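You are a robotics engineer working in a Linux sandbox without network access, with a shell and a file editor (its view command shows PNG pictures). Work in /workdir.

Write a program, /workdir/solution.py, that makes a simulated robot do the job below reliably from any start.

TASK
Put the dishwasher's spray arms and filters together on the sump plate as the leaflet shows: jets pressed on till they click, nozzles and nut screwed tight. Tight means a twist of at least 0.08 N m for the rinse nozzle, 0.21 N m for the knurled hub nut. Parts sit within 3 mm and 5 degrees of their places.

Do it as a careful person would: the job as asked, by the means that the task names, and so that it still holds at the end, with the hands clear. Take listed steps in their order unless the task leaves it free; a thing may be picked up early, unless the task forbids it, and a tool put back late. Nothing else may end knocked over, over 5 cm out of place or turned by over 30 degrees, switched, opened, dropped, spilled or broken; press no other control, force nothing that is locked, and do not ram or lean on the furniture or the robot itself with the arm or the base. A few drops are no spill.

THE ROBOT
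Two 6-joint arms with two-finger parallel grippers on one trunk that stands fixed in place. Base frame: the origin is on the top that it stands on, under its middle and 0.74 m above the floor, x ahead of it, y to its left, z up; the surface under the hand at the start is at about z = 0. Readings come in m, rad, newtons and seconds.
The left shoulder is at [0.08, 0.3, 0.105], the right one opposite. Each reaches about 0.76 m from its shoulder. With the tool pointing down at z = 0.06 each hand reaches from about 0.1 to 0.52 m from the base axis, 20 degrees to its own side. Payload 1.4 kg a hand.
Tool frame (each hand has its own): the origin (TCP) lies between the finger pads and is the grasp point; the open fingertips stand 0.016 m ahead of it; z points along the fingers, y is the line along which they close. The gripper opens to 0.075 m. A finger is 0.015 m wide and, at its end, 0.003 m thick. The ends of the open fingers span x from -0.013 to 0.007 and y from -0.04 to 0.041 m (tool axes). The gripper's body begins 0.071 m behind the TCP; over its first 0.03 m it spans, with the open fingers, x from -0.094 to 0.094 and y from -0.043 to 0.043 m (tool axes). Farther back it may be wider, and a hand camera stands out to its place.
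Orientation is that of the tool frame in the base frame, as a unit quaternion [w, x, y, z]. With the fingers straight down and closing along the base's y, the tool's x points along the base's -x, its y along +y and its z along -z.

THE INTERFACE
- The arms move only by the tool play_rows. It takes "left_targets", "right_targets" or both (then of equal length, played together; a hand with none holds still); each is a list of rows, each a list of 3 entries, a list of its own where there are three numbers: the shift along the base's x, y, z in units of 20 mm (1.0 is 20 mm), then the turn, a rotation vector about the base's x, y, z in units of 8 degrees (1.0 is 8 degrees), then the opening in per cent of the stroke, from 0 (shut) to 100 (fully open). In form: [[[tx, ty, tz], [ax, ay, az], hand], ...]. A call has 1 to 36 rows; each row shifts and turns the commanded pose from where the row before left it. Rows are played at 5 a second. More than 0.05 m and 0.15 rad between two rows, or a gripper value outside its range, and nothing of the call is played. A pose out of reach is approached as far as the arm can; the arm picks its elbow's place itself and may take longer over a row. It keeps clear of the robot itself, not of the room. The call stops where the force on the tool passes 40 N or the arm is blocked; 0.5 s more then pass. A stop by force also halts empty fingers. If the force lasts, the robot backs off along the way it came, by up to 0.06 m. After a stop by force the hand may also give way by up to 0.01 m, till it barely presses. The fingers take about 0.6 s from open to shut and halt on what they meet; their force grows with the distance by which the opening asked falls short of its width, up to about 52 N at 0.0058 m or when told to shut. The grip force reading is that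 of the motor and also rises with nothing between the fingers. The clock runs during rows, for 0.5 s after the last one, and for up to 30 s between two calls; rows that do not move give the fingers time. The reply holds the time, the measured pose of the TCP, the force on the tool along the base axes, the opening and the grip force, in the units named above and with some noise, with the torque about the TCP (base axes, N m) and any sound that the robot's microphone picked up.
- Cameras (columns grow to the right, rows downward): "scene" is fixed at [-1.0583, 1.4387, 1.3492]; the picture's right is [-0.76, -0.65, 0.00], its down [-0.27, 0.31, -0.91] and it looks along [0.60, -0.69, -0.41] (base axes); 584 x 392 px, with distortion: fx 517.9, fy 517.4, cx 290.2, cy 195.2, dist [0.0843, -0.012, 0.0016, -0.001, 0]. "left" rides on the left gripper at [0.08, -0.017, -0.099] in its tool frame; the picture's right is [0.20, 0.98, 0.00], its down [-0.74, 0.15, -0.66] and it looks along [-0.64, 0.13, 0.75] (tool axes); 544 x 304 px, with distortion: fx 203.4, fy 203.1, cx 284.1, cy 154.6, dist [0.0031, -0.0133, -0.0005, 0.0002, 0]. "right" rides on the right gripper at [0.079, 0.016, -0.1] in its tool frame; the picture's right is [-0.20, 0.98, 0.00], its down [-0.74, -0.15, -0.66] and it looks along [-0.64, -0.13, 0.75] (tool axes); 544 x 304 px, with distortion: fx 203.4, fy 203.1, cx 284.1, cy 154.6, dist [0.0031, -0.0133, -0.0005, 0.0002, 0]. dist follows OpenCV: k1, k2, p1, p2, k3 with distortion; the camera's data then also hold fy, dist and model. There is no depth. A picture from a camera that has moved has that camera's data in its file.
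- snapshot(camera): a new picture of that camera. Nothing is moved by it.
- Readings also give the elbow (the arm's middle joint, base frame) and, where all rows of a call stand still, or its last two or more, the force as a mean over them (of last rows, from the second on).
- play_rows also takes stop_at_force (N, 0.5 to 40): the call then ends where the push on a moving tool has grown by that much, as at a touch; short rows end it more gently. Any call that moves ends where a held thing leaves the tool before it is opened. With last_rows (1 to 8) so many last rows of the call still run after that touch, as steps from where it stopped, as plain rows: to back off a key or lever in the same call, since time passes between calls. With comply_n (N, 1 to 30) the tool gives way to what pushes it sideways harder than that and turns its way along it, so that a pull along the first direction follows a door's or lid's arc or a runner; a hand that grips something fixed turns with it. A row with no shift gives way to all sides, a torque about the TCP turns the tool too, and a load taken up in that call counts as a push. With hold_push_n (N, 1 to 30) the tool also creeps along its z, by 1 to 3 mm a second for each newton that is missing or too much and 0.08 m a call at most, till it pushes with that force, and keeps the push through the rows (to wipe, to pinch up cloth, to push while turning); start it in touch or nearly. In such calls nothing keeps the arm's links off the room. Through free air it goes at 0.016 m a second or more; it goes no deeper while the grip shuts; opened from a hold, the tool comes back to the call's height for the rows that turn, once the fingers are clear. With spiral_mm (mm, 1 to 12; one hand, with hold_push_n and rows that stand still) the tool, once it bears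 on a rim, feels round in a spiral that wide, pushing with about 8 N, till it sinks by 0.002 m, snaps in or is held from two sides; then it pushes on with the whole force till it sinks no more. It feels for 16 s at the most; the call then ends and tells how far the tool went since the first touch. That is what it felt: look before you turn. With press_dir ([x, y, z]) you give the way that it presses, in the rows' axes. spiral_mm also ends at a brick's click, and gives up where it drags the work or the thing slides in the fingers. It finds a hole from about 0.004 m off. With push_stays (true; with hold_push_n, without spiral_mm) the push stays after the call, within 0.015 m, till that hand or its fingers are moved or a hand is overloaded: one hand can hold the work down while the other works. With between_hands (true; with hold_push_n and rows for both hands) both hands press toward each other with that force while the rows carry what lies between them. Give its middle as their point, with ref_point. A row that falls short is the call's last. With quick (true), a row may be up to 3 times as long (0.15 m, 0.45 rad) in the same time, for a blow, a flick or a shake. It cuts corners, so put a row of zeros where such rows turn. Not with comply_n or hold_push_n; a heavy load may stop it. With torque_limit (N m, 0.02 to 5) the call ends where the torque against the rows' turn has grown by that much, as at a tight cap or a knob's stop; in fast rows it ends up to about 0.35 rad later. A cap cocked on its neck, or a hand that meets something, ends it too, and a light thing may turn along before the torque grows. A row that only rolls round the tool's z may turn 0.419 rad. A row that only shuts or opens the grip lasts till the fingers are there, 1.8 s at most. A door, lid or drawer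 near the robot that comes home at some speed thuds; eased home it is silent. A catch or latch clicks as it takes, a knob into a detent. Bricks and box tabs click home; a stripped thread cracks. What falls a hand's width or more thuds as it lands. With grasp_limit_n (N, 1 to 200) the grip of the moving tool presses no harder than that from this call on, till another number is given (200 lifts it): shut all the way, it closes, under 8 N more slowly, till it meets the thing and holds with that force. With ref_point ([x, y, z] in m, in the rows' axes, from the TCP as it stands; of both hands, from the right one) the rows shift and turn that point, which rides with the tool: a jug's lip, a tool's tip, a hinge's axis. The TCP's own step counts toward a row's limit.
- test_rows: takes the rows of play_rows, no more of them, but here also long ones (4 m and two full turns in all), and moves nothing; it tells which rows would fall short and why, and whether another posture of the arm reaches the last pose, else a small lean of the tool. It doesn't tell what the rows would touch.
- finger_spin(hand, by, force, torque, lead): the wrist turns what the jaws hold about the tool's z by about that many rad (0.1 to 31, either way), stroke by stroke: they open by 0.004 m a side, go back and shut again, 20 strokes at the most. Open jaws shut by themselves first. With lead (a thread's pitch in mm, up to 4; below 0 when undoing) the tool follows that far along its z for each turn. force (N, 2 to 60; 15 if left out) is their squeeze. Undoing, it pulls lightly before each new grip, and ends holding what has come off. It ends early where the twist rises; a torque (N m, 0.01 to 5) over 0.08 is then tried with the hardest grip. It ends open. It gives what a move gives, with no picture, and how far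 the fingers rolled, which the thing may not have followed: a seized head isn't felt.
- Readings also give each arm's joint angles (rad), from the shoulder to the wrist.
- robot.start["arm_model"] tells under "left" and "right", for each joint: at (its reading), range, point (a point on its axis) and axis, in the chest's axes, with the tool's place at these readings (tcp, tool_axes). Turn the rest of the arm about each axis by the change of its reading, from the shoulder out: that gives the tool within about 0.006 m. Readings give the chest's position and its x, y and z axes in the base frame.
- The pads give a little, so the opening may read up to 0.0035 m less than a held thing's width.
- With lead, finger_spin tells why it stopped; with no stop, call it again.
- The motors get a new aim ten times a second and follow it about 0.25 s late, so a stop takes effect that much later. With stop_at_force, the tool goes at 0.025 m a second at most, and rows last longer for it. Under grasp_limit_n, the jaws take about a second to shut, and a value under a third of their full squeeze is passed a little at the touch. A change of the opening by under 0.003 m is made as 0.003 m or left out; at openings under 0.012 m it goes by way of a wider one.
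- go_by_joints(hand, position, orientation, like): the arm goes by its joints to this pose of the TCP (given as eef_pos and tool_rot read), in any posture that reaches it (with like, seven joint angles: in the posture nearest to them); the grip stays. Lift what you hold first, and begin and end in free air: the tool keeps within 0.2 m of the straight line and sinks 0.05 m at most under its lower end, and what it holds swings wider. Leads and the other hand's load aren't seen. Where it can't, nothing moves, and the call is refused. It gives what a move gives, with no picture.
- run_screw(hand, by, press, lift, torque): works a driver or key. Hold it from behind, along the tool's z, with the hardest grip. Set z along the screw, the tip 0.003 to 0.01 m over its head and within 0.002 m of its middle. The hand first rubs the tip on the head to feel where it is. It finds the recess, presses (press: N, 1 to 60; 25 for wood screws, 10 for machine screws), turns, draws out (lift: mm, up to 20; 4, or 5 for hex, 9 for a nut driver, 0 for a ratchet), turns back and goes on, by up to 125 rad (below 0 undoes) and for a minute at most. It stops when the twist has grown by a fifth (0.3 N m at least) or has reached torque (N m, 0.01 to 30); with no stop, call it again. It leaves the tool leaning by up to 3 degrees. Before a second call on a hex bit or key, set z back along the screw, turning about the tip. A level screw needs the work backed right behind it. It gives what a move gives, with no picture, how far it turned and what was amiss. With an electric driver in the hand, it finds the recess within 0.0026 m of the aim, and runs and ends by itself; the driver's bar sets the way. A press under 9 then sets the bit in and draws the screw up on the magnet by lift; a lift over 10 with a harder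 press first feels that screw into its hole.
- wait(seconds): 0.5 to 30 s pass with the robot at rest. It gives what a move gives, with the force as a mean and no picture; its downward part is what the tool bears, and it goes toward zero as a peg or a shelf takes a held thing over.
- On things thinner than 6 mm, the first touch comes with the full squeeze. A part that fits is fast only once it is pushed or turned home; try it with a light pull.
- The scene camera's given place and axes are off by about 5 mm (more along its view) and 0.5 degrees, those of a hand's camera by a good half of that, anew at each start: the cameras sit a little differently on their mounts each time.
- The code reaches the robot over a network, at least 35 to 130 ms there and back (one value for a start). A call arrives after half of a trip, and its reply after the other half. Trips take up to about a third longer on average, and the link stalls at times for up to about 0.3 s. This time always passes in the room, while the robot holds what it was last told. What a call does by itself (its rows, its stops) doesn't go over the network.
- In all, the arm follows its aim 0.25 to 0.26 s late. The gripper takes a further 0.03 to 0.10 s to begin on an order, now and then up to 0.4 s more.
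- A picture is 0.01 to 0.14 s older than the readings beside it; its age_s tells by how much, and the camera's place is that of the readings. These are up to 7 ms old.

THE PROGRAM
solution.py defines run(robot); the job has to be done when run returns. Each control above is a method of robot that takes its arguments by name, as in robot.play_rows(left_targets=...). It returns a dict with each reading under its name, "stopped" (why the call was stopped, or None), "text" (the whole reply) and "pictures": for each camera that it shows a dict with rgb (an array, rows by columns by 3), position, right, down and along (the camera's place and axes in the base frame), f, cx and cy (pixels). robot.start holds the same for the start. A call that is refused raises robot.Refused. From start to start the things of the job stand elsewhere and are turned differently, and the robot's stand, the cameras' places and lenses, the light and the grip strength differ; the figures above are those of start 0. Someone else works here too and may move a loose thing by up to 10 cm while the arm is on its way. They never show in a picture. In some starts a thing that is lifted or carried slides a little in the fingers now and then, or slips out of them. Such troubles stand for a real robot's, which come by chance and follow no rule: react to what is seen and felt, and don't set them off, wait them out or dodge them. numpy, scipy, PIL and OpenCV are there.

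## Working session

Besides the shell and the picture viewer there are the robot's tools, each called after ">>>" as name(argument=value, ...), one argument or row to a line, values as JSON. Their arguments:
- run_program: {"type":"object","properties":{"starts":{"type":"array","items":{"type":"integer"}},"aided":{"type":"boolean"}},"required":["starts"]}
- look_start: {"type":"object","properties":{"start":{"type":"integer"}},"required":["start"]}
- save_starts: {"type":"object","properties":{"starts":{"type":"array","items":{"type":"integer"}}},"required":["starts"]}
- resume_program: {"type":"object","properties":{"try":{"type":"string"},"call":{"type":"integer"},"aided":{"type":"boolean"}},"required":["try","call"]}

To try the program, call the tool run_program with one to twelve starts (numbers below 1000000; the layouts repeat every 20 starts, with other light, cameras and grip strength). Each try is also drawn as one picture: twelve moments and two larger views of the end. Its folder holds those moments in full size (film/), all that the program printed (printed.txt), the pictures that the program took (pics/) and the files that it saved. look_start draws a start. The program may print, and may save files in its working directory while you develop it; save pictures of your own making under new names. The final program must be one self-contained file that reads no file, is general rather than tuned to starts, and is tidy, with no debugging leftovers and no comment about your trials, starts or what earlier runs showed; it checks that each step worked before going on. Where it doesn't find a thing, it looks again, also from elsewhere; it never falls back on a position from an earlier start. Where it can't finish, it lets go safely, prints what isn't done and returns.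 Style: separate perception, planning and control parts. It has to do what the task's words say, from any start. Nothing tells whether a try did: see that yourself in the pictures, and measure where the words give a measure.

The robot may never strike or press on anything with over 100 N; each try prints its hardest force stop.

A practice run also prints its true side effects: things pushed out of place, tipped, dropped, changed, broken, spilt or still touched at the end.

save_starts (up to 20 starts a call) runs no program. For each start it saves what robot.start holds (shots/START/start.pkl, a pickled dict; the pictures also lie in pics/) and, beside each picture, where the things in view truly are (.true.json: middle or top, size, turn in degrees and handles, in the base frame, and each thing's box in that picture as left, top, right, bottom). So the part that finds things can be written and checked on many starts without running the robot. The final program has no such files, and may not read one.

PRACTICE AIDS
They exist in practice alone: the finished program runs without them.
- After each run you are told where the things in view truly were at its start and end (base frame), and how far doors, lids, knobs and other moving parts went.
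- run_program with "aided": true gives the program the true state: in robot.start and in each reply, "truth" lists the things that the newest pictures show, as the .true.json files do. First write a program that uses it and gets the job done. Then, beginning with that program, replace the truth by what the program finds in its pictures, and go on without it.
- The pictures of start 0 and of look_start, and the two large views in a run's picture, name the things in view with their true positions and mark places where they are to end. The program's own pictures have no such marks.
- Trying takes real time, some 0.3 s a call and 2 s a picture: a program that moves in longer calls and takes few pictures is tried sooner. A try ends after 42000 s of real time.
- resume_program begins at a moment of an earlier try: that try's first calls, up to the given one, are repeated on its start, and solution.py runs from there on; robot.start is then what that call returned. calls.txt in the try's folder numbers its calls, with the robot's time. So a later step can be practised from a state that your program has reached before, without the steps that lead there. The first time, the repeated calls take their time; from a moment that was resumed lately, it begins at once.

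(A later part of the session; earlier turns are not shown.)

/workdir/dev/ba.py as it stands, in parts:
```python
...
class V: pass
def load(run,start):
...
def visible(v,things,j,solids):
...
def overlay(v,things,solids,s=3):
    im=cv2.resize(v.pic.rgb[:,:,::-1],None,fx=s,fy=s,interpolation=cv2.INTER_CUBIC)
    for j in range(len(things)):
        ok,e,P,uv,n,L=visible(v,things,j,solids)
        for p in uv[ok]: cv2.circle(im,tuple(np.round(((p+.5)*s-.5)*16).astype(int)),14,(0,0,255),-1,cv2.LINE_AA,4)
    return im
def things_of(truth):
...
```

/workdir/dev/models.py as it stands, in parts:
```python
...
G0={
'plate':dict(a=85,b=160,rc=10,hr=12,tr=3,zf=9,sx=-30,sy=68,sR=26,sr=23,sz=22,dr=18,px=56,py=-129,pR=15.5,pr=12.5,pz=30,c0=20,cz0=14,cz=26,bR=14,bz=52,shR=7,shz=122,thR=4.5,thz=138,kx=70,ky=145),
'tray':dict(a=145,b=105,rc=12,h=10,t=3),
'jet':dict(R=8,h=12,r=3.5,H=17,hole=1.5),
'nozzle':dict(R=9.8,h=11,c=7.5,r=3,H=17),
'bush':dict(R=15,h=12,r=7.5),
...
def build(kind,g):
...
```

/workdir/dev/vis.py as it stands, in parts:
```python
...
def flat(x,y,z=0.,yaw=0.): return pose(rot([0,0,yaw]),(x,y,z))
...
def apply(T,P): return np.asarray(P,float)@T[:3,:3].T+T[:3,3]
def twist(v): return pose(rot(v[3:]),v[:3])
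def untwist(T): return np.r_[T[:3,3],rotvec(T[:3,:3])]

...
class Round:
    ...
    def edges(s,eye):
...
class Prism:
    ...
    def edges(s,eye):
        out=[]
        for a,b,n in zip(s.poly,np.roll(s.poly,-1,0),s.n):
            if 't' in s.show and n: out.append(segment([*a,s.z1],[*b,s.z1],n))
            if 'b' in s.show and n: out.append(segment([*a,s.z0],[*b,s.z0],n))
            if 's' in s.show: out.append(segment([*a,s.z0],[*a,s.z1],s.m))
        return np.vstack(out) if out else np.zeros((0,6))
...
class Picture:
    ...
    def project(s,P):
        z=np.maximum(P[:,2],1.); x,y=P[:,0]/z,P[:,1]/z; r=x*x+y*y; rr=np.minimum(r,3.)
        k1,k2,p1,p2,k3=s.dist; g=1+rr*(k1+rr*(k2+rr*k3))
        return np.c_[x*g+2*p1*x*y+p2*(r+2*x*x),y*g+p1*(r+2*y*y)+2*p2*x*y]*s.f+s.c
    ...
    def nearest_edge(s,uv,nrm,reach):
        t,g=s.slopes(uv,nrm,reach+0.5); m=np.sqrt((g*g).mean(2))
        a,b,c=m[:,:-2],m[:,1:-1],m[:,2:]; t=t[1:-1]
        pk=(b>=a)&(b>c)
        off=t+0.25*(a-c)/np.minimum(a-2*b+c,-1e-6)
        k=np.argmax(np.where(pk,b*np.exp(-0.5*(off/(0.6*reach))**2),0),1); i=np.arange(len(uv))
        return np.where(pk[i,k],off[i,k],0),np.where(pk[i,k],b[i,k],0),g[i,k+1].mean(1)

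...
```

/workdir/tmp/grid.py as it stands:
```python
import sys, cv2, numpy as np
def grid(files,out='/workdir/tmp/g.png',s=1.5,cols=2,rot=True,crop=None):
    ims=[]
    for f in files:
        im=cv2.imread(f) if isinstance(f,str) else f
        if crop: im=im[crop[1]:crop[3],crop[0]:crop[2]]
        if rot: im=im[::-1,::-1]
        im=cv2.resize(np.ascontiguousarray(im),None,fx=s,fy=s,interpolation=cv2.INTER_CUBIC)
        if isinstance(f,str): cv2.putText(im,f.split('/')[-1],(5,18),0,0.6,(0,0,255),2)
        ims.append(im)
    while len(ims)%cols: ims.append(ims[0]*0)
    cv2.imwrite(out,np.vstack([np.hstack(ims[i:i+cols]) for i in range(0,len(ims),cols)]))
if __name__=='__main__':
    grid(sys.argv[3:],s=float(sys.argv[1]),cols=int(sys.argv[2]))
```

View /workdir/tmp/g.png

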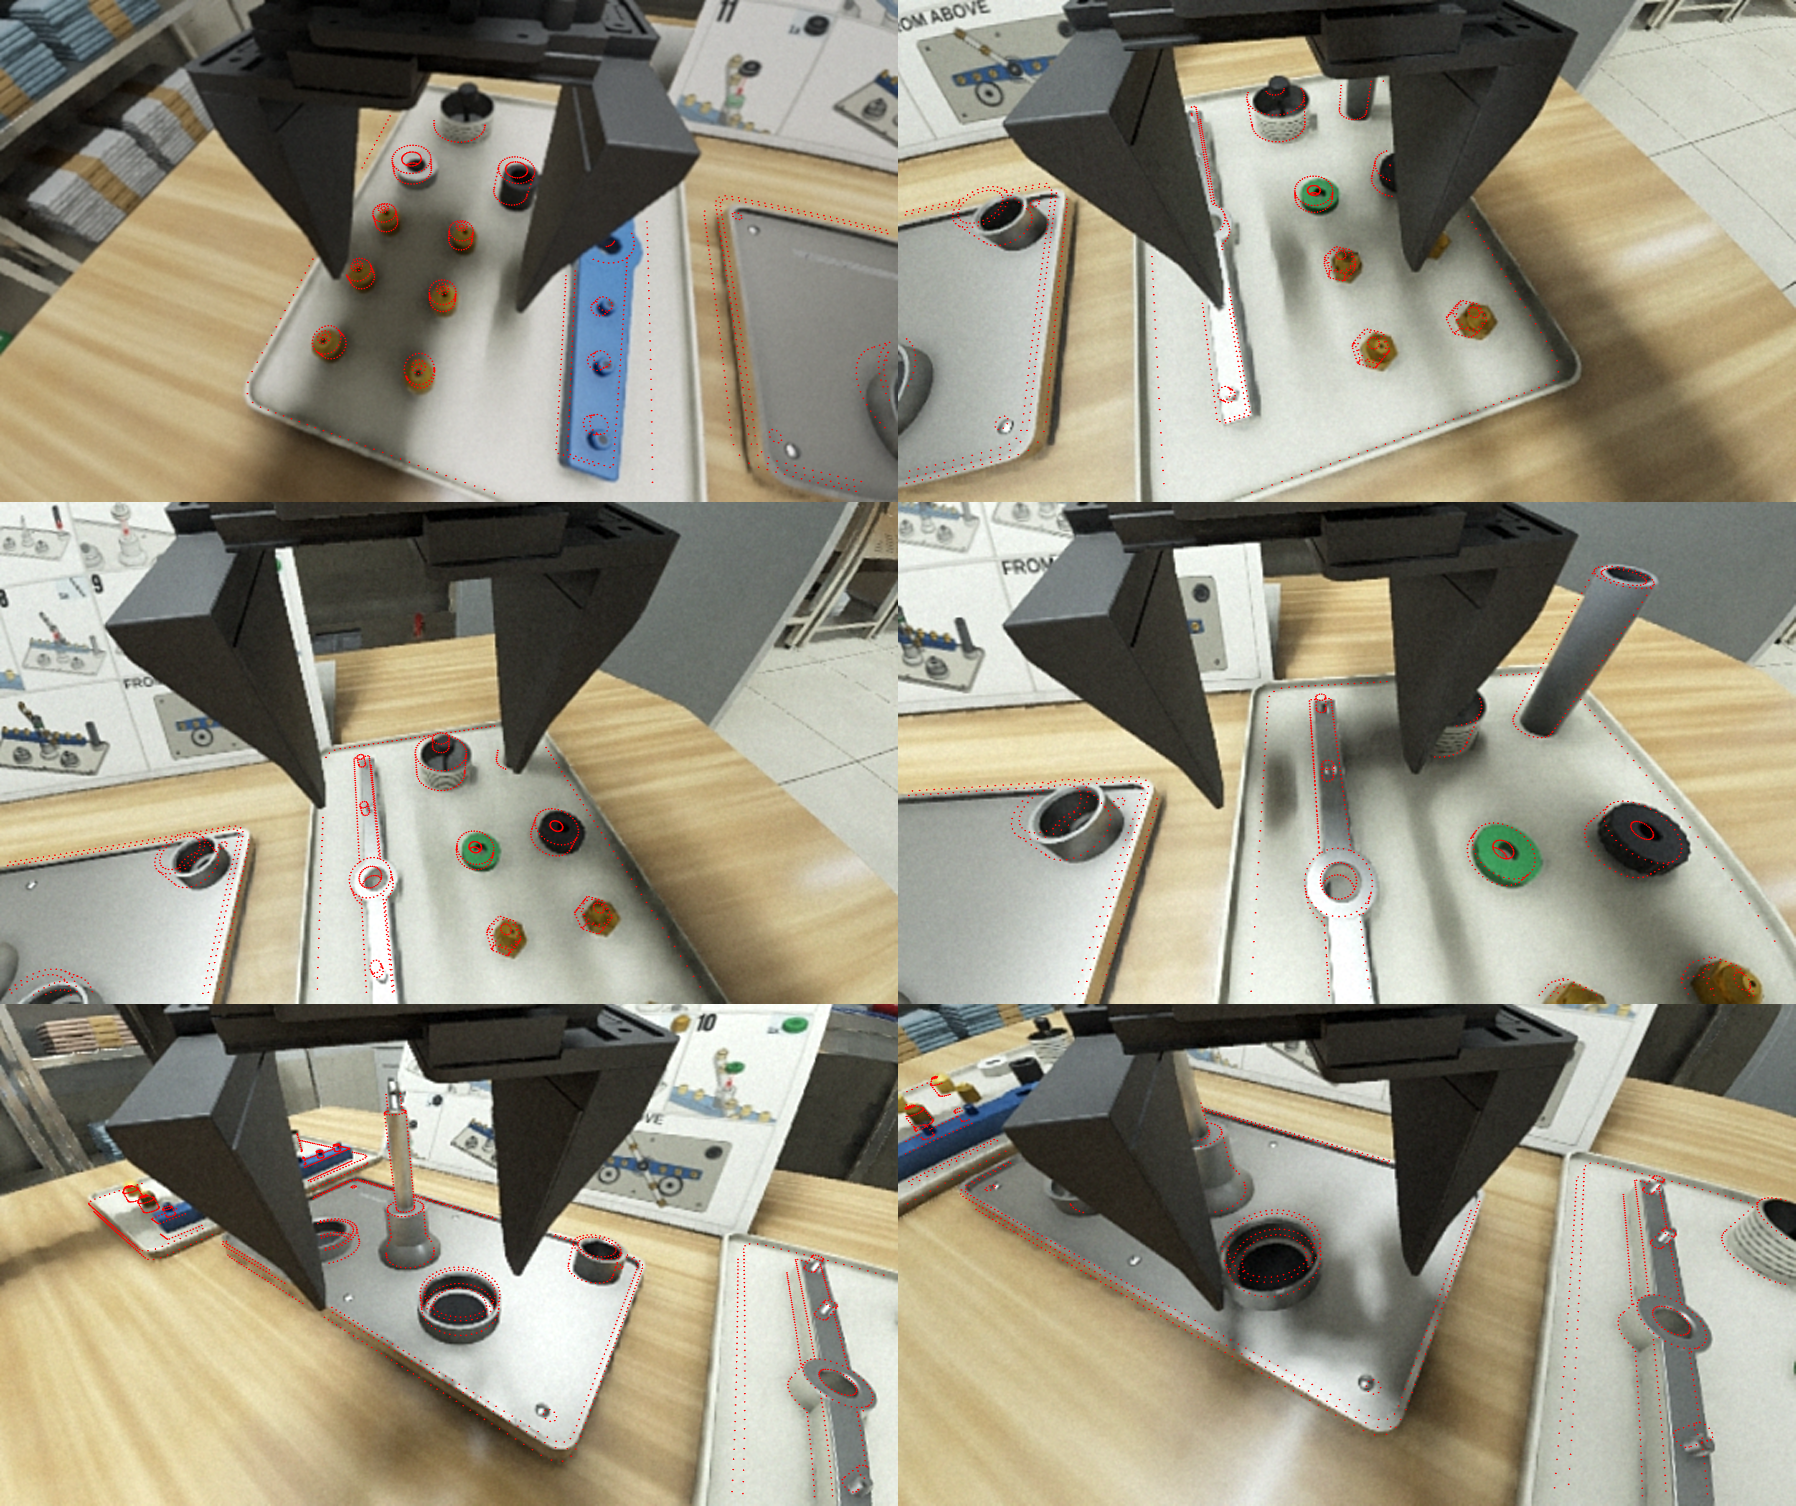

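```bash
cd /workdir; cat >> dev/ba.py <<'E'

def pose_jac(pic,P,n):
    "d(normal offset)/d(twist applied to camera-frame points)"
    uv=pic.project(P); g=np.stack([((pic.project(P+np.eye(3)[i]*.01)-uv)*n).sum(1)/.01 for i in range(3)],1)
    return g,np.c_[g,np.cross(P,g)]
def step(scenes,G,reach,freeG=True,Gp=None,skip=(),fixed=()):
    solids={k:build(k,g) for k,g in G.items()}
    gk=[(k,p) for k in G for p in G[k] if freeG and (k,p) not in fixed]; gi={x:i for i,x in enumerate(gk)}; pert={}
    for k,p in gk: pert[k,p]=build(k,{**G[k],p:G[k][p]+.01})
    N=len(gk)
    for sc in scenes:
        sc.i0=N; N+=3*len(sc.things)
        for v in sc.views: v.i0=N; N+=6
    H=np.zeros((N,N)); b=np.zeros(N); stat={}
    for sc in scenes:
        for v in sc.views:
            v.n=0; v.H=np.zeros((6,6))
            for j,(k,T) in enumerate(sc.things):
                if k in skip: continue
                ok,e,P,uv,n,L=visible(v,sc.things,j,solids)
                if ok.sum()<5: continue
                P,uv,n,L=P[ok],uv[ok],n[ok],L[ok]; off,st,sg=v.pic.nearest_edge(uv,n,reach)
                w=np.minimum(L,3)/3*np.minimum(st/12,1)**2/(1+(off/(reach*.25))**2)**2/0.4**2*np.minimum(1,(250/P[:,2])**2)*(.3 if k=='tray' else 1)
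                stat.setdefault(k,[]).extend(off[st>8]); v.n+=w.sum()*.16
                g,Jp=pose_jac(v.pic,P,n); C=inv(v.T)@T; gb=g@C[:3,:3]; X=e[ok,:3]
                J=[-Jp,gb[:,:2],np.cross(X,gb)[:,2:]]; ix=list(range(v.i0,v.i0+6))+list(range(sc.i0+3*j,sc.i0+3*j+3))
                v.H+=Jp.T@(Jp*w[:,None])
                if freeG:
                    eye=apply(inv(T),v.T[:3,3])
                    for p in G[k]:
                        if (k,p) in gi:
                            e2=np.vstack([s.edges(eye) for s in pert[k,p]])[ok]; J.append((((e2[:,:3]-X)*gb).sum(1)/.01)[:,None]); ix.append(gi[k,p])
                J=np.hstack(J); H[np.ix_(ix,ix)]+=J.T@(J*w[:,None]); b[ix]+=J.T@(w*off)
            d=untwist(inv(v.T0)@v.T); w=np.r_[[1/8**2]*3,[1/.05**2]*3]; s=slice(v.i0,v.i0+6); H[s,s]+=np.diag(w); b[s]-=w*d
        for j,(k,T) in enumerate(sc.things):
            d=untwist(inv(sc.things0[j][1])@T)[[0,1,5]]; w=1/np.array([20,20,.05] if k=='tray' else [.2,.2,.3 if k=='nozzle' else .005])**2
            s=slice(sc.i0+3*j,sc.i0+3*j+3); H[s,s]+=np.diag(w); b[s]-=w*d
    for (k,p),i in gi.items(): H[i,i]+=1/3**2; b[i]-=(G[k][p]-(Gp or G0)[k][p])/3**2
    dx=np.linalg.solve(H,b)*1.3
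    for (k,p),i in gi.items(): G[k][p]+=dx[i]
    for sc in scenes:
        for v in sc.views: v.T=v.T@twist(dx[v.i0:v.i0+6])
        for j,(k,T) in enumerate(sc.things):
            d=dx[sc.i0+3*j:sc.i0+3*j+3]; sc.things[j]=(k,T@flat(d[0],d[1],0,d[2]))
    return {k:round(float(np.median(np.abs(x))*1.48),2) for k,x in stat.items() if x}
def coarse(v,things,solids,kinds,R=16):
    P=[];N=[];W=[]
    for j,(k,T) in enumerate(things):
        if k in kinds:
            ok,e,p,uv,n,L=visible(v,things,j,solids); P.append(p[ok]); N.append(n[ok]); W.append(np.minimum(L[ok],3))
    P=np.vstack(P);N=np.vstack(N);W=np.concatenate(W)
    if len(P)<20: return
    g=cv2.GaussianBlur(v.pic.img,(0,0),1.); gx,gy=cv2.Sobel(g,-1,1,0)/8,cv2.Sobel(g,-1,0,1)/8
    def score(d):
        uv=v.pic.project(apply(inv(twist(d)),P)).astype(np.float32)[None]
        a=cv2.remap(gx,uv,None,1)[0]*N[:,:1]+cv2.remap(gy,uv,None,1)[0]*N[:,1:]
        return (W*np.sqrt(np.sqrt((a*a).mean(1)))).sum()
    best=max((np.r_[0,0,0,a,b,c] for a in np.arange(-R,R+1,2)/203 for b in np.arange(-R,R+1,2)/203 for c in (-.02,0,.02)),key=score)
    v.T=v.T@twist(best)
def show(G):
    for k,g in G.items(): print(k,' '.join(f'{p}={x:.2f}' for p,x in g.items()))
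E
cat > tmp/b1.py <<'E'
import sys; sys.path.insert(0,'dev')
from ba import *
G=copy.deepcopy(G0)
G['plate'].update(py=-134,px=57,hr=11,zf=8,sz=19,pz=26,kx=73,ky=146); G['wash'].update(s1=48,s2=80,s3=112,w0=15,w1=11); G['tray'].update(b=115); G['rinse'].update(h=14,hb=13)
sc=V(); views,truth=load('006_start3',3); sc.things=things_of(truth); sc.things[-2:]=[('tray',flat(345,293)),('tray',flat(345,-335))]
sc.things0=list(sc.things); sc.views=[v for v in views if v.gap>70]
solids={k:build(k,g) for k,g in G.items()}
for v in sc.views:
    v.T0=v.T.copy(); coarse(v,sc.things,solids,set(G)-{'tray'},8)
Gp=copy.deepcopy(G)
for reach in (5,5,5,4,4,4,3,3,3,2,2,2): r=step([sc],G,reach,Gp=Gp)
print(r); show(G)
for k,T in sc.things[-6:]: print(k,untwist(T))
pickle.dump((sc,G),open('tmp/sc3.pkl','wb'))
solids={k:build(k,g) for k,g in G.items()}
grid([overlay(sc.views[i],sc.things,solids) for i in (0,8,14,12,18,20)],s=0.55,cols=2)
E
time python3 tmp/b1.py
```

```text
{'plate': 0.42, 'cup': 0.44, 'bush': 0.41, 'wash': 0.41, 'sleeve': 0.5, 'jet': 0.42, 'tray': 0.55, 'pipe': 0.42, 'rinse': 0.59, 'collar': 0.24, 'nut': 0.4, 'nozzle': 0.33}
plate a=83.85 b=159.66 rc=9.60 hr=10.30 tr=-0.06 zf=6.24 sx=-33.63 sy=71.35 sR=24.37 sr=23.48 sz=19.06 dr=21.84 px=58.13 py=-132.62 pR=15.18 pr=12.46 pz=25.67 c0=25.35 cz0=12.74 cz=23.32 bR=16.96 bz=51.68 shR=6.88 shz=120.42 thR=3.75 thz=138.60 kx=70.82 ky=146.63
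tray a=145.72 b=113.34 rc=11.93 h=9.12 t=3.00
jet R=7.86 h=12.24 r=1.49 H=16.70 hole=1.49
nozzle R=9.74 h=10.57 c=8.76 r=3.46 H=16.54
bush R=15.90 h=11.02 r=7.29
sleeve R=12.61 h=23.31 r=7.92
collar R=13.76 h=7.08 r=4.38
nut R=15.52 h=14.99 r=4.14
pipe R=11.52 h=92.42 r=8.62
cup R=21.83 h=25.61 kR=7.63 k0=31.50 k1=40.64
wash R=19.78 h=16.45 r=7.48 L=124.12 w0=15.53 w1=10.47 hb=16.20 s1=45.00 s2=77.93 s3=111.02 sR=3.66 sh=23.59
rinse R=14.55 h=13.26 r=8.07 L=116.63 w=6.29 hb=13.40 s1=57.07 s2=106.39 sR=2.37 sh=20.55
nozzle [ 245.34 -342.14    4.      0.      0.     -0.  ]
nozzle [ 245.5  -401.61    4.      0.      0.      0.01]
nozzle [ 299.98 -342.08    4.      0.      0.     -0.  ]
nozzle [ 300.01 -401.55    4.      0.      0.      0.  ]
tray [345.4  290.86   0.     0.     0.    -0.  ]
tray [ 346.38 -331.32    0.      0.      0.      0.  ]
real	0m37.399s
user	0m48.616s
sys	0m0.184s
```

View /workdir/tmp/g.png

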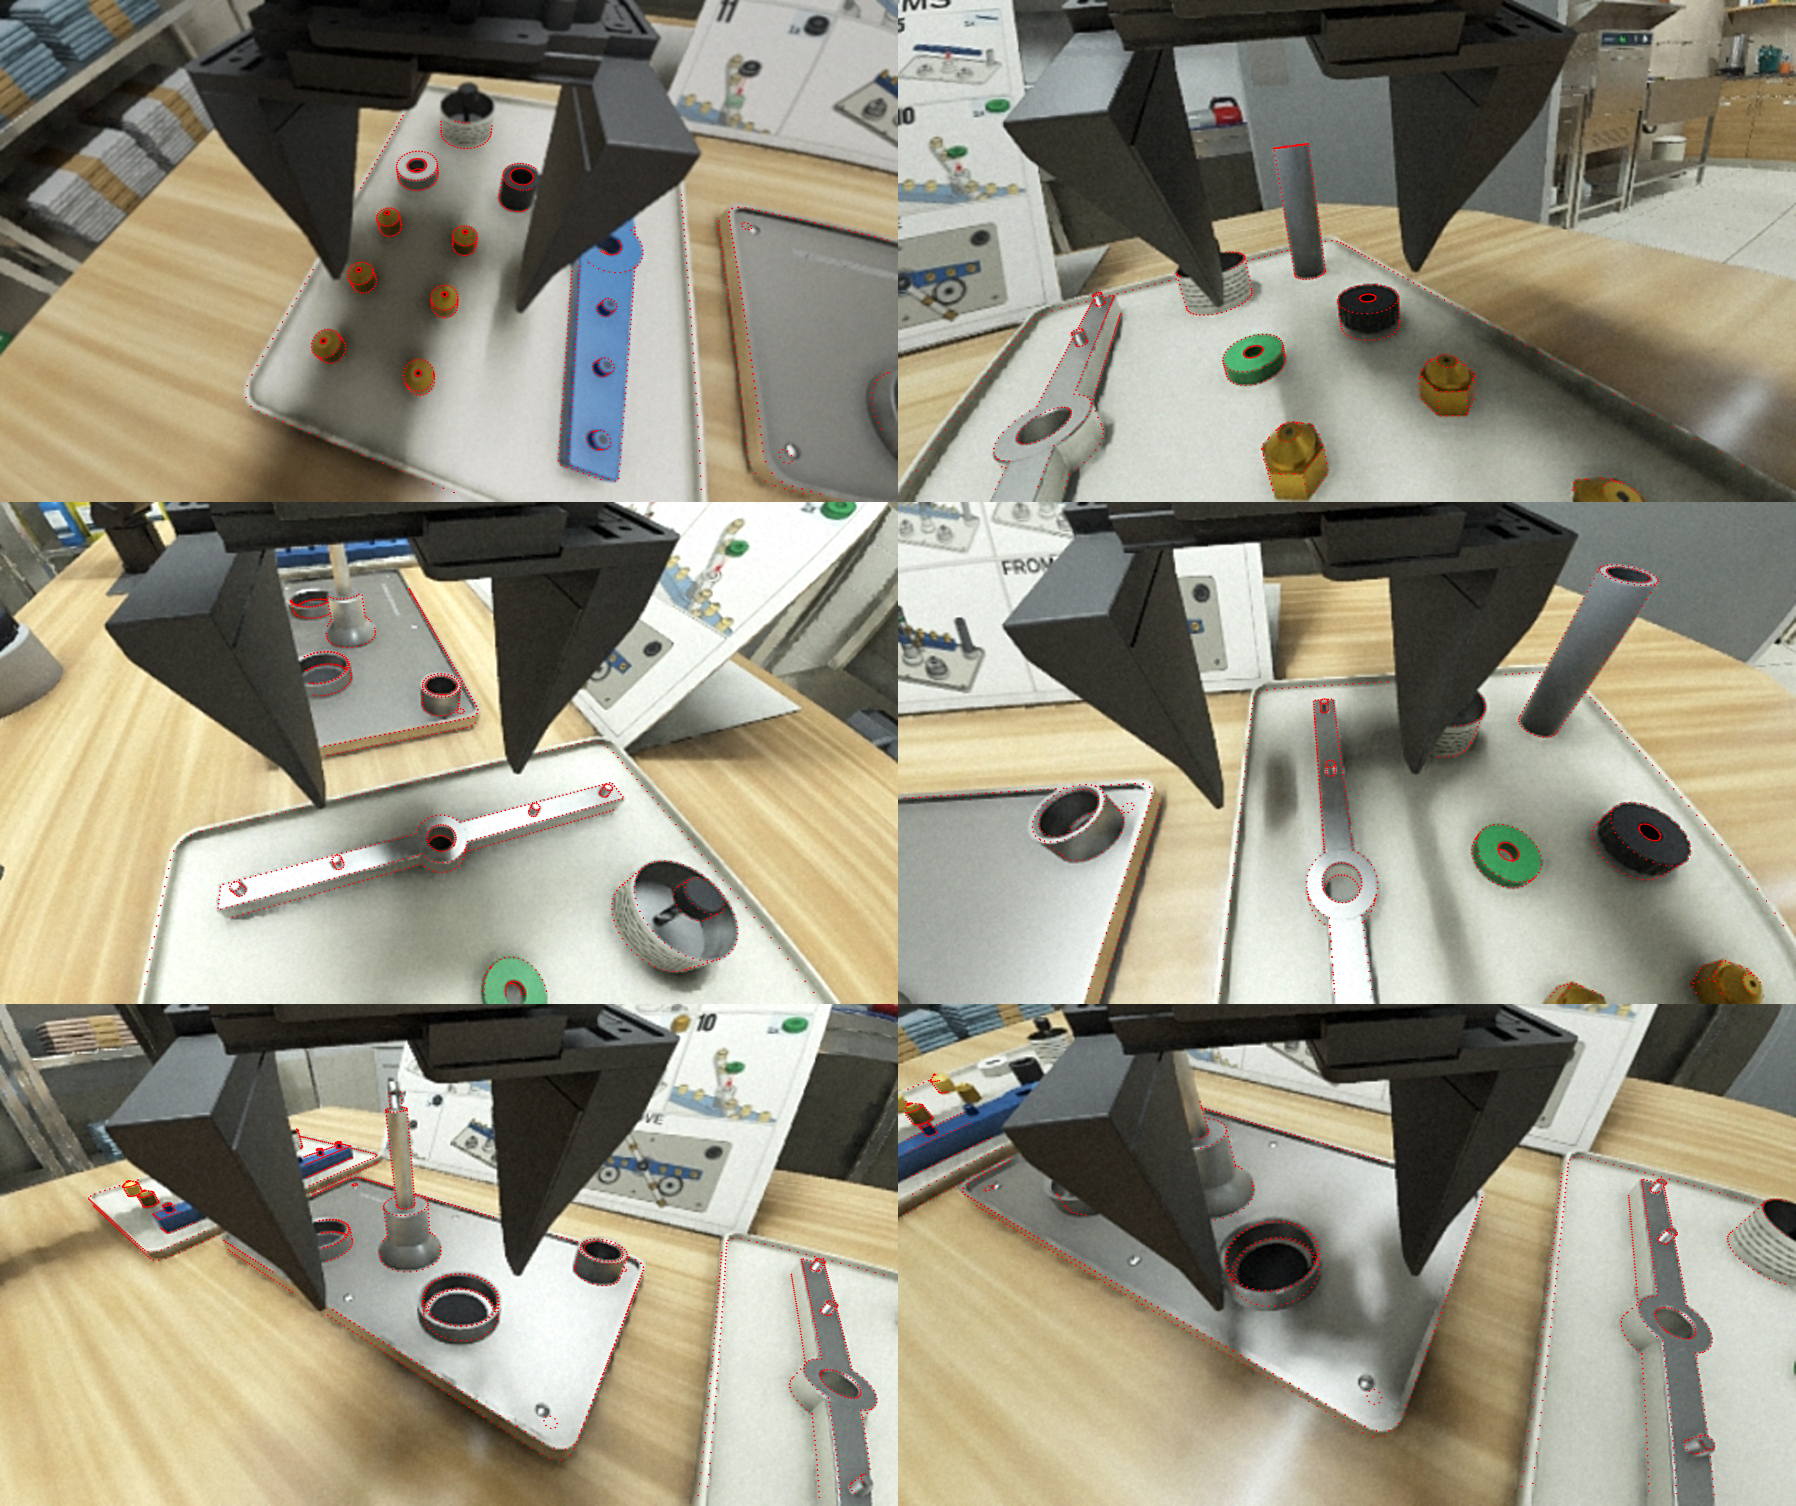

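```bash
cd /workdir; python3 - <<'E'
import sys; sys.path.insert(0,'tmp')
import cv2, numpy as np
def crop(f,X,Y,n=64,s=6,g=0.8):
    im=cv2.imread(f)[::-1,::-1]; x=int(min(max(X-n/2,0),544-n)); y=int(min(max(Y-n/2,0),304-n))
    c=(255*(im[y:y+n,x:x+n]/255.)**g).astype(np.uint8)
    return cv2.resize(c,(360,360),interpolation=cv2.INTER_CUBIC)
d='runs/006_start3/pics/'; e='runs/005_start1/pics/'
c=[crop(d+'042_right.png',327,192,70),crop(d+'042_right.png',480,220,80),crop(d+'101_right.png',256,215,50),crop(d+'087_right.png',245,135,70),crop(d+'087_right.png',355,225,80),
crop(d+'076_right.png',408,250,90),crop(d+'059_right.png',240,274,56),crop(d+'073_right.png',272,280,48),crop(e+'007_left.png',470,265,70),crop(e+'004_left.png',150,275,56),
crop(e+'057_left.png',296,45,56),crop(e+'057_left.png',296,232,80),crop(e+'014_left.png',255,255,90),crop(d+'064_right.png',382,225,70),crop(d+'090_right.png',228,160,70)]
cv2.imwrite('tmp/g.png',np.vstack([np.hstack(c[i:i+5]) for i in (0,5,10)]))
E
```

```text
(no output)
```

View /workdir/tmp/g.png

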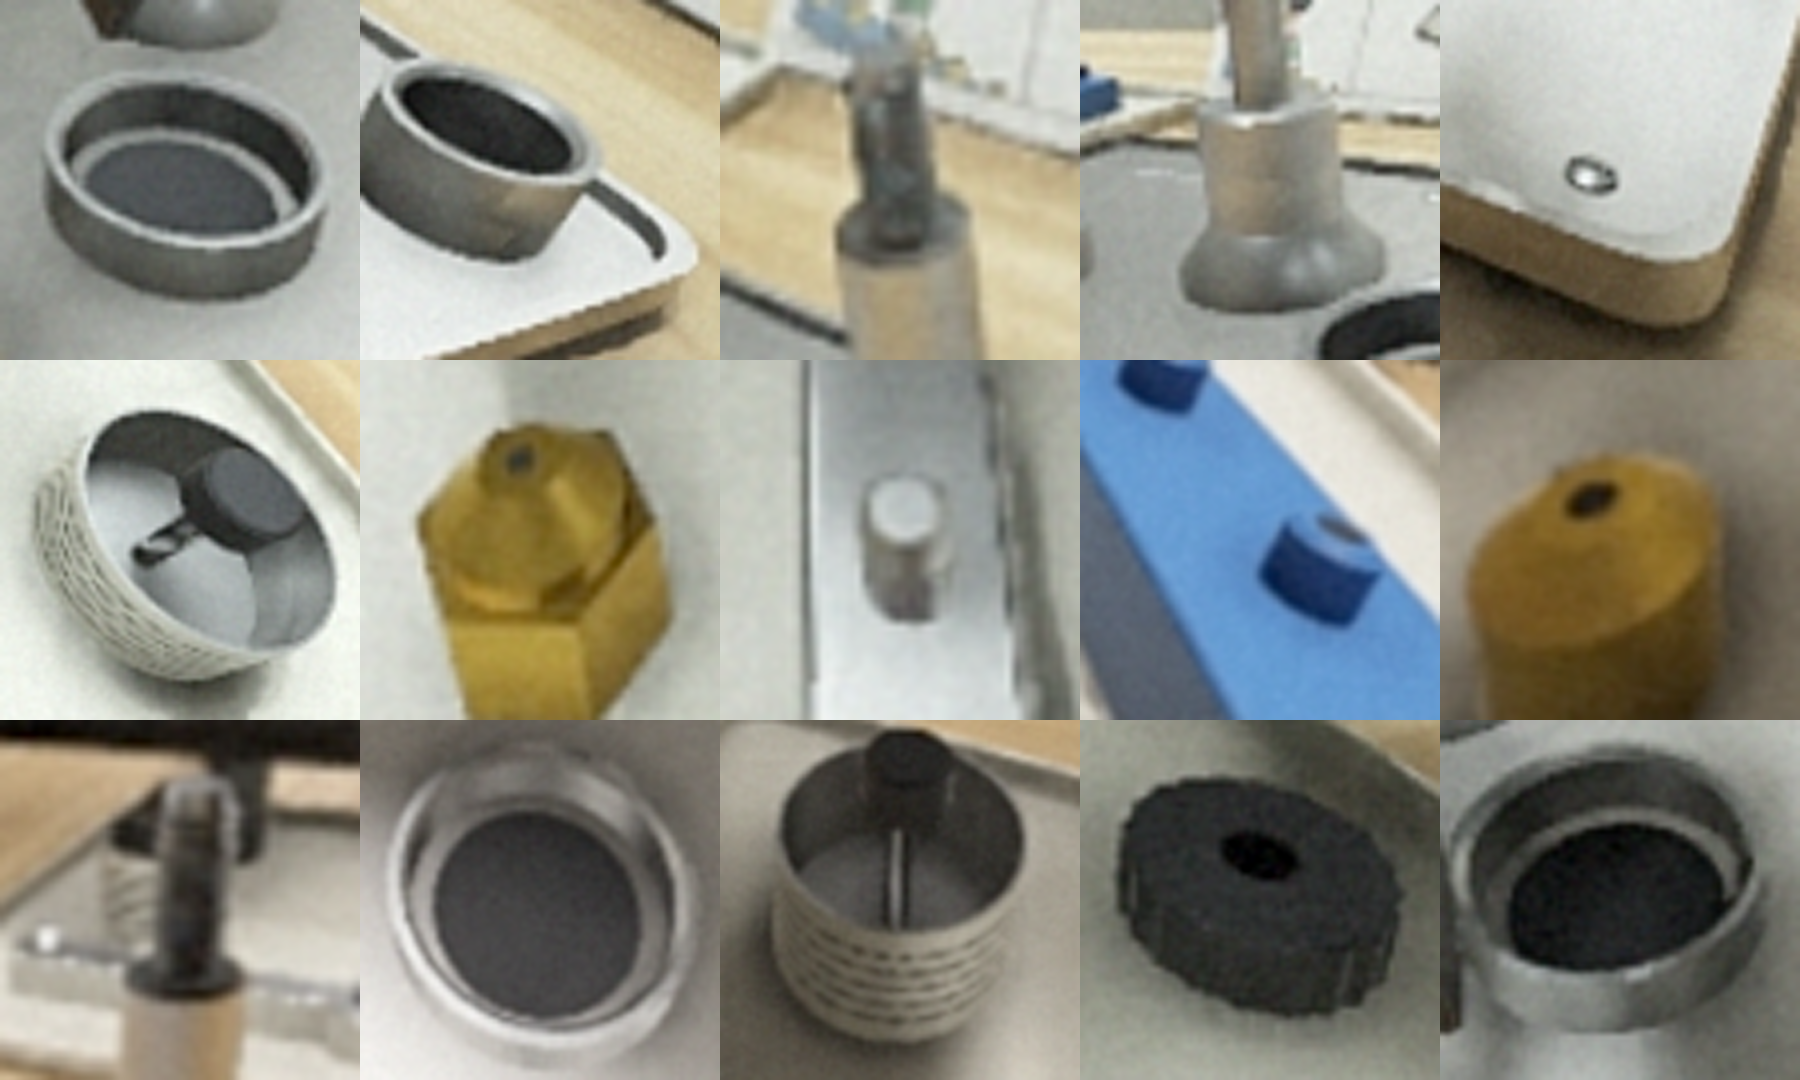

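```bash
cd /workdir; ls; ls dev tmp runs; wc -l dev/*.py
```

```text
dev
pics
runs
shots
solution.py
start0
tmp
dev:
__pycache__
ba.py
dlib.py
kin.py
models.py
vis.py

runs:
002_start1
003_start1
004_start1
005_start1
006_start3

tmp:
b0.py
b1.py
f2.py
f3.py
fing.pkl
fing.py
fingfit.pkl
g.png
grid.py
m0.png
m12.png
m18.png
m6.png
mont.py
reach.py
sc3.pkl
tri.py
up.png
up.py
zoom.py
  111 dev/ba.py
   61 dev/dlib.py
   32 dev/kin.py
   51 dev/models.py
  144 dev/vis.py
  399 total
```

```bash
cd /workdir; cat dev/kin.py dev/dlib.py
```

```text
import numpy as np, pickle
from scipy.spatial.transform import Rotation as Rot
IDX=[0,1,3,4,5,6]
def rodr(a,t):
    K=np.array([[0,-a[2],a[1]],[a[2],0,-a[0]],[-a[1],a[0],0]])
    return np.eye(3)+np.sin(t)*K+(1-np.cos(t))*K@K
class Kin:
    def __init__(s,start,h):
        m=start['arm_model'][h]; c=np.array(start['chest position'])
        s.q0=np.array(m['at'])[IDX]; s.lim=np.array(m['range'])[IDX]
        s.pt=np.array(m['point'])[IDX]+c; s.ax=np.array(m['axis'])[IDX]; s.ax/=np.linalg.norm(s.ax,axis=1)[:,None]
        s.p0=np.array(m['tcp'])+c; s.R0=Rot.from_matrix(np.array(m['tool_axes']).T).as_matrix()
    def fk(s,q,jac=False):
        R=np.eye(3); t=np.zeros(3); A=[];P=[]
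        for i in range(6):
            A.append(R@s.ax[i]); P.append(R@s.pt[i]+t)
            Ri=rodr(s.ax[i],q[i]-s.q0[i]); t=t+R@(s.pt[i]-Ri@s.pt[i]); R=R@Ri
        p=R@s.p0+t; Rt=R@s.R0
        if not jac: return p,Rt
        A=np.array(A);P=np.array(P)
        return p,Rt,np.vstack([np.cross(A,p-P).T,A.T]),P
    def ik(s,p,R,q=None):
        q=s.q0.copy() if q is None else np.array(q,float)
        for i in range(60):
            pp,RR,J,_=s.fk(q,True)
            e=np.r_[p-pp,Rot.from_matrix(R@RR.T).as_rotvec()]
            if np.abs(e).max()<1e-6: return q
            dq=np.linalg.solve(J.T@J+1e-5*np.eye(6),J.T@e)
            q=q+dq/max(1,np.abs(dq).max()/0.3)
        return None
    def margin(s,q):
        return -9 if q is None else np.minimum(q-s.lim[:,0],s.lim[:,1]-q)
import numpy as np, pickle, sys
from scipy.spatial.transform import Rotation as Rot
from kin import *
np.set_printoptions(suppress=True,linewidth=200,precision=4)
def q2R(q): return Rot.from_quat([q[1],q[2],q[3],q[0]]).as_matrix()
def rv(v): return Rot.from_rotvec(np.radians(v)).as_matrix()
def rlog(R): return Rot.from_matrix(R).as_rotvec()
DOWN=np.diag([-1.,1,-1])
def ori(yaw=0,pitch=0,roll=0):
    "heading yaw (deg), fingers lean outward along heading by pitch, then roll about tool z"
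    return rv([0,0,yaw])@rv([0,-pitch,0])@DOWN@rv([0,0,roll])
class Rec:
    def __init__(s,robot):
        s.robot=robot; s.start=robot.start; s.log=[('start',{},robot.start)]; s.Refused=robot.Refused
    def __getattr__(s,n):
        def f(**k):
            r=getattr(s.robot,n)(**k); s.log.append((n,k,r)); return r
        return f
    def save(s): pickle.dump(s.log,open('log.pkl','wb'))
class Arm:
    def __init__(s,rec,h,start=None):
        s.rec=rec; s.h=h; s.k=Kin(start or rec.start,h); s.r=rec.start; s.g=100
        s.cp=s.p.copy(); s.cR=s.R.copy(); s.base=s.k.pt[0]
    @property
    def p(s): return np.array(s.r[s.h+'_eef_pos'])
    @property
    def R(s): return q2R(s.r[s.h+'_tool_rot'])
    @property
    def q(s): return np.array(s.r[s.h+'_joint angles'])[IDX]
    def head(s,p): return np.degrees(np.arctan2(p[1]-s.base[1],p[0]-s.base[0]))
    def play(s,poses,**kw):
        out=None
        for i in range(0,len(poses),36):
            rows=[]
            for p,R in poses[i:i+36]:
                rows.append([list(map(float,(p-s.cp)/0.02)),list(map(float,np.degrees(rlog(R@s.cR.T))/8)),s.g]); s.cp,s.cR=np.array(p,float),R
            s.r=s.rec.play_rows(**{s.h+'_targets':rows},**kw)
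            for l in s.r['text'].split('\n'):
                if 'reach' in l or 'stop' in l or 'sound' in l or 'heard' in l: print('  !',l)
        return s.r
    def jmove(s,p,R,hold=1):
        p=np.array(p,float)
        q0=s.k.ik(s.cp,s.cR,s.q); q1=s.k.ik(p,R,s.k.q0)
        if q1 is None or np.min(s.k.margin(q1))<0: print('unreachable',p,q1); return None
        n=1
        while True:
            P=[s.k.fk(q0+(q1-q0)*i/n) for i in range(n+1)]
            if all(np.linalg.norm(a[0]-b[0])<0.035 and np.linalg.norm(rlog(a[1]@b[1].T))<0.14 for a,b in zip(P,P[1:])): break
            n+=1
        return s.play(P[1:]+[P[-1]]*hold)
    def line(s,p,R=None,step=0.02,hold=1,**kw):
        p=np.array(p,float); R=s.cR if R is None else R
        w=rlog(R@s.cR.T); n=int(max(np.linalg.norm(p-s.cp)/step,np.linalg.norm(w)/0.12))+1
        P=[(s.cp+(p-s.cp)*i/n,Rot.from_rotvec(w*i/n).as_matrix()@s.cR) for i in range(1,n+1)]
        return s.play(P+[P[-1]]*hold,**kw)
    def grip(s,g,**kw):
        s.g=g; return s.play([(s.cp,s.cR)],**kw)
    def snap(s): return s.rec.snapshot(camera=s.h)
    def show(s,tag=''):
        qc=s.k.ik(s.cp,s.cR,s.q)
        print(tag,'cmd',s.cp,'err mm',np.round((s.p-s.cp)*1e3,1),'dq mrad',np.round((s.q-qc)*1e3,1),'F',s.r[s.h+'_wrist_force'],'T',s.r[s.h+'_torque'],'gap',s.r[s.h+'_finger_gap'],s.r[s.h+'_gripper_force'])
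```

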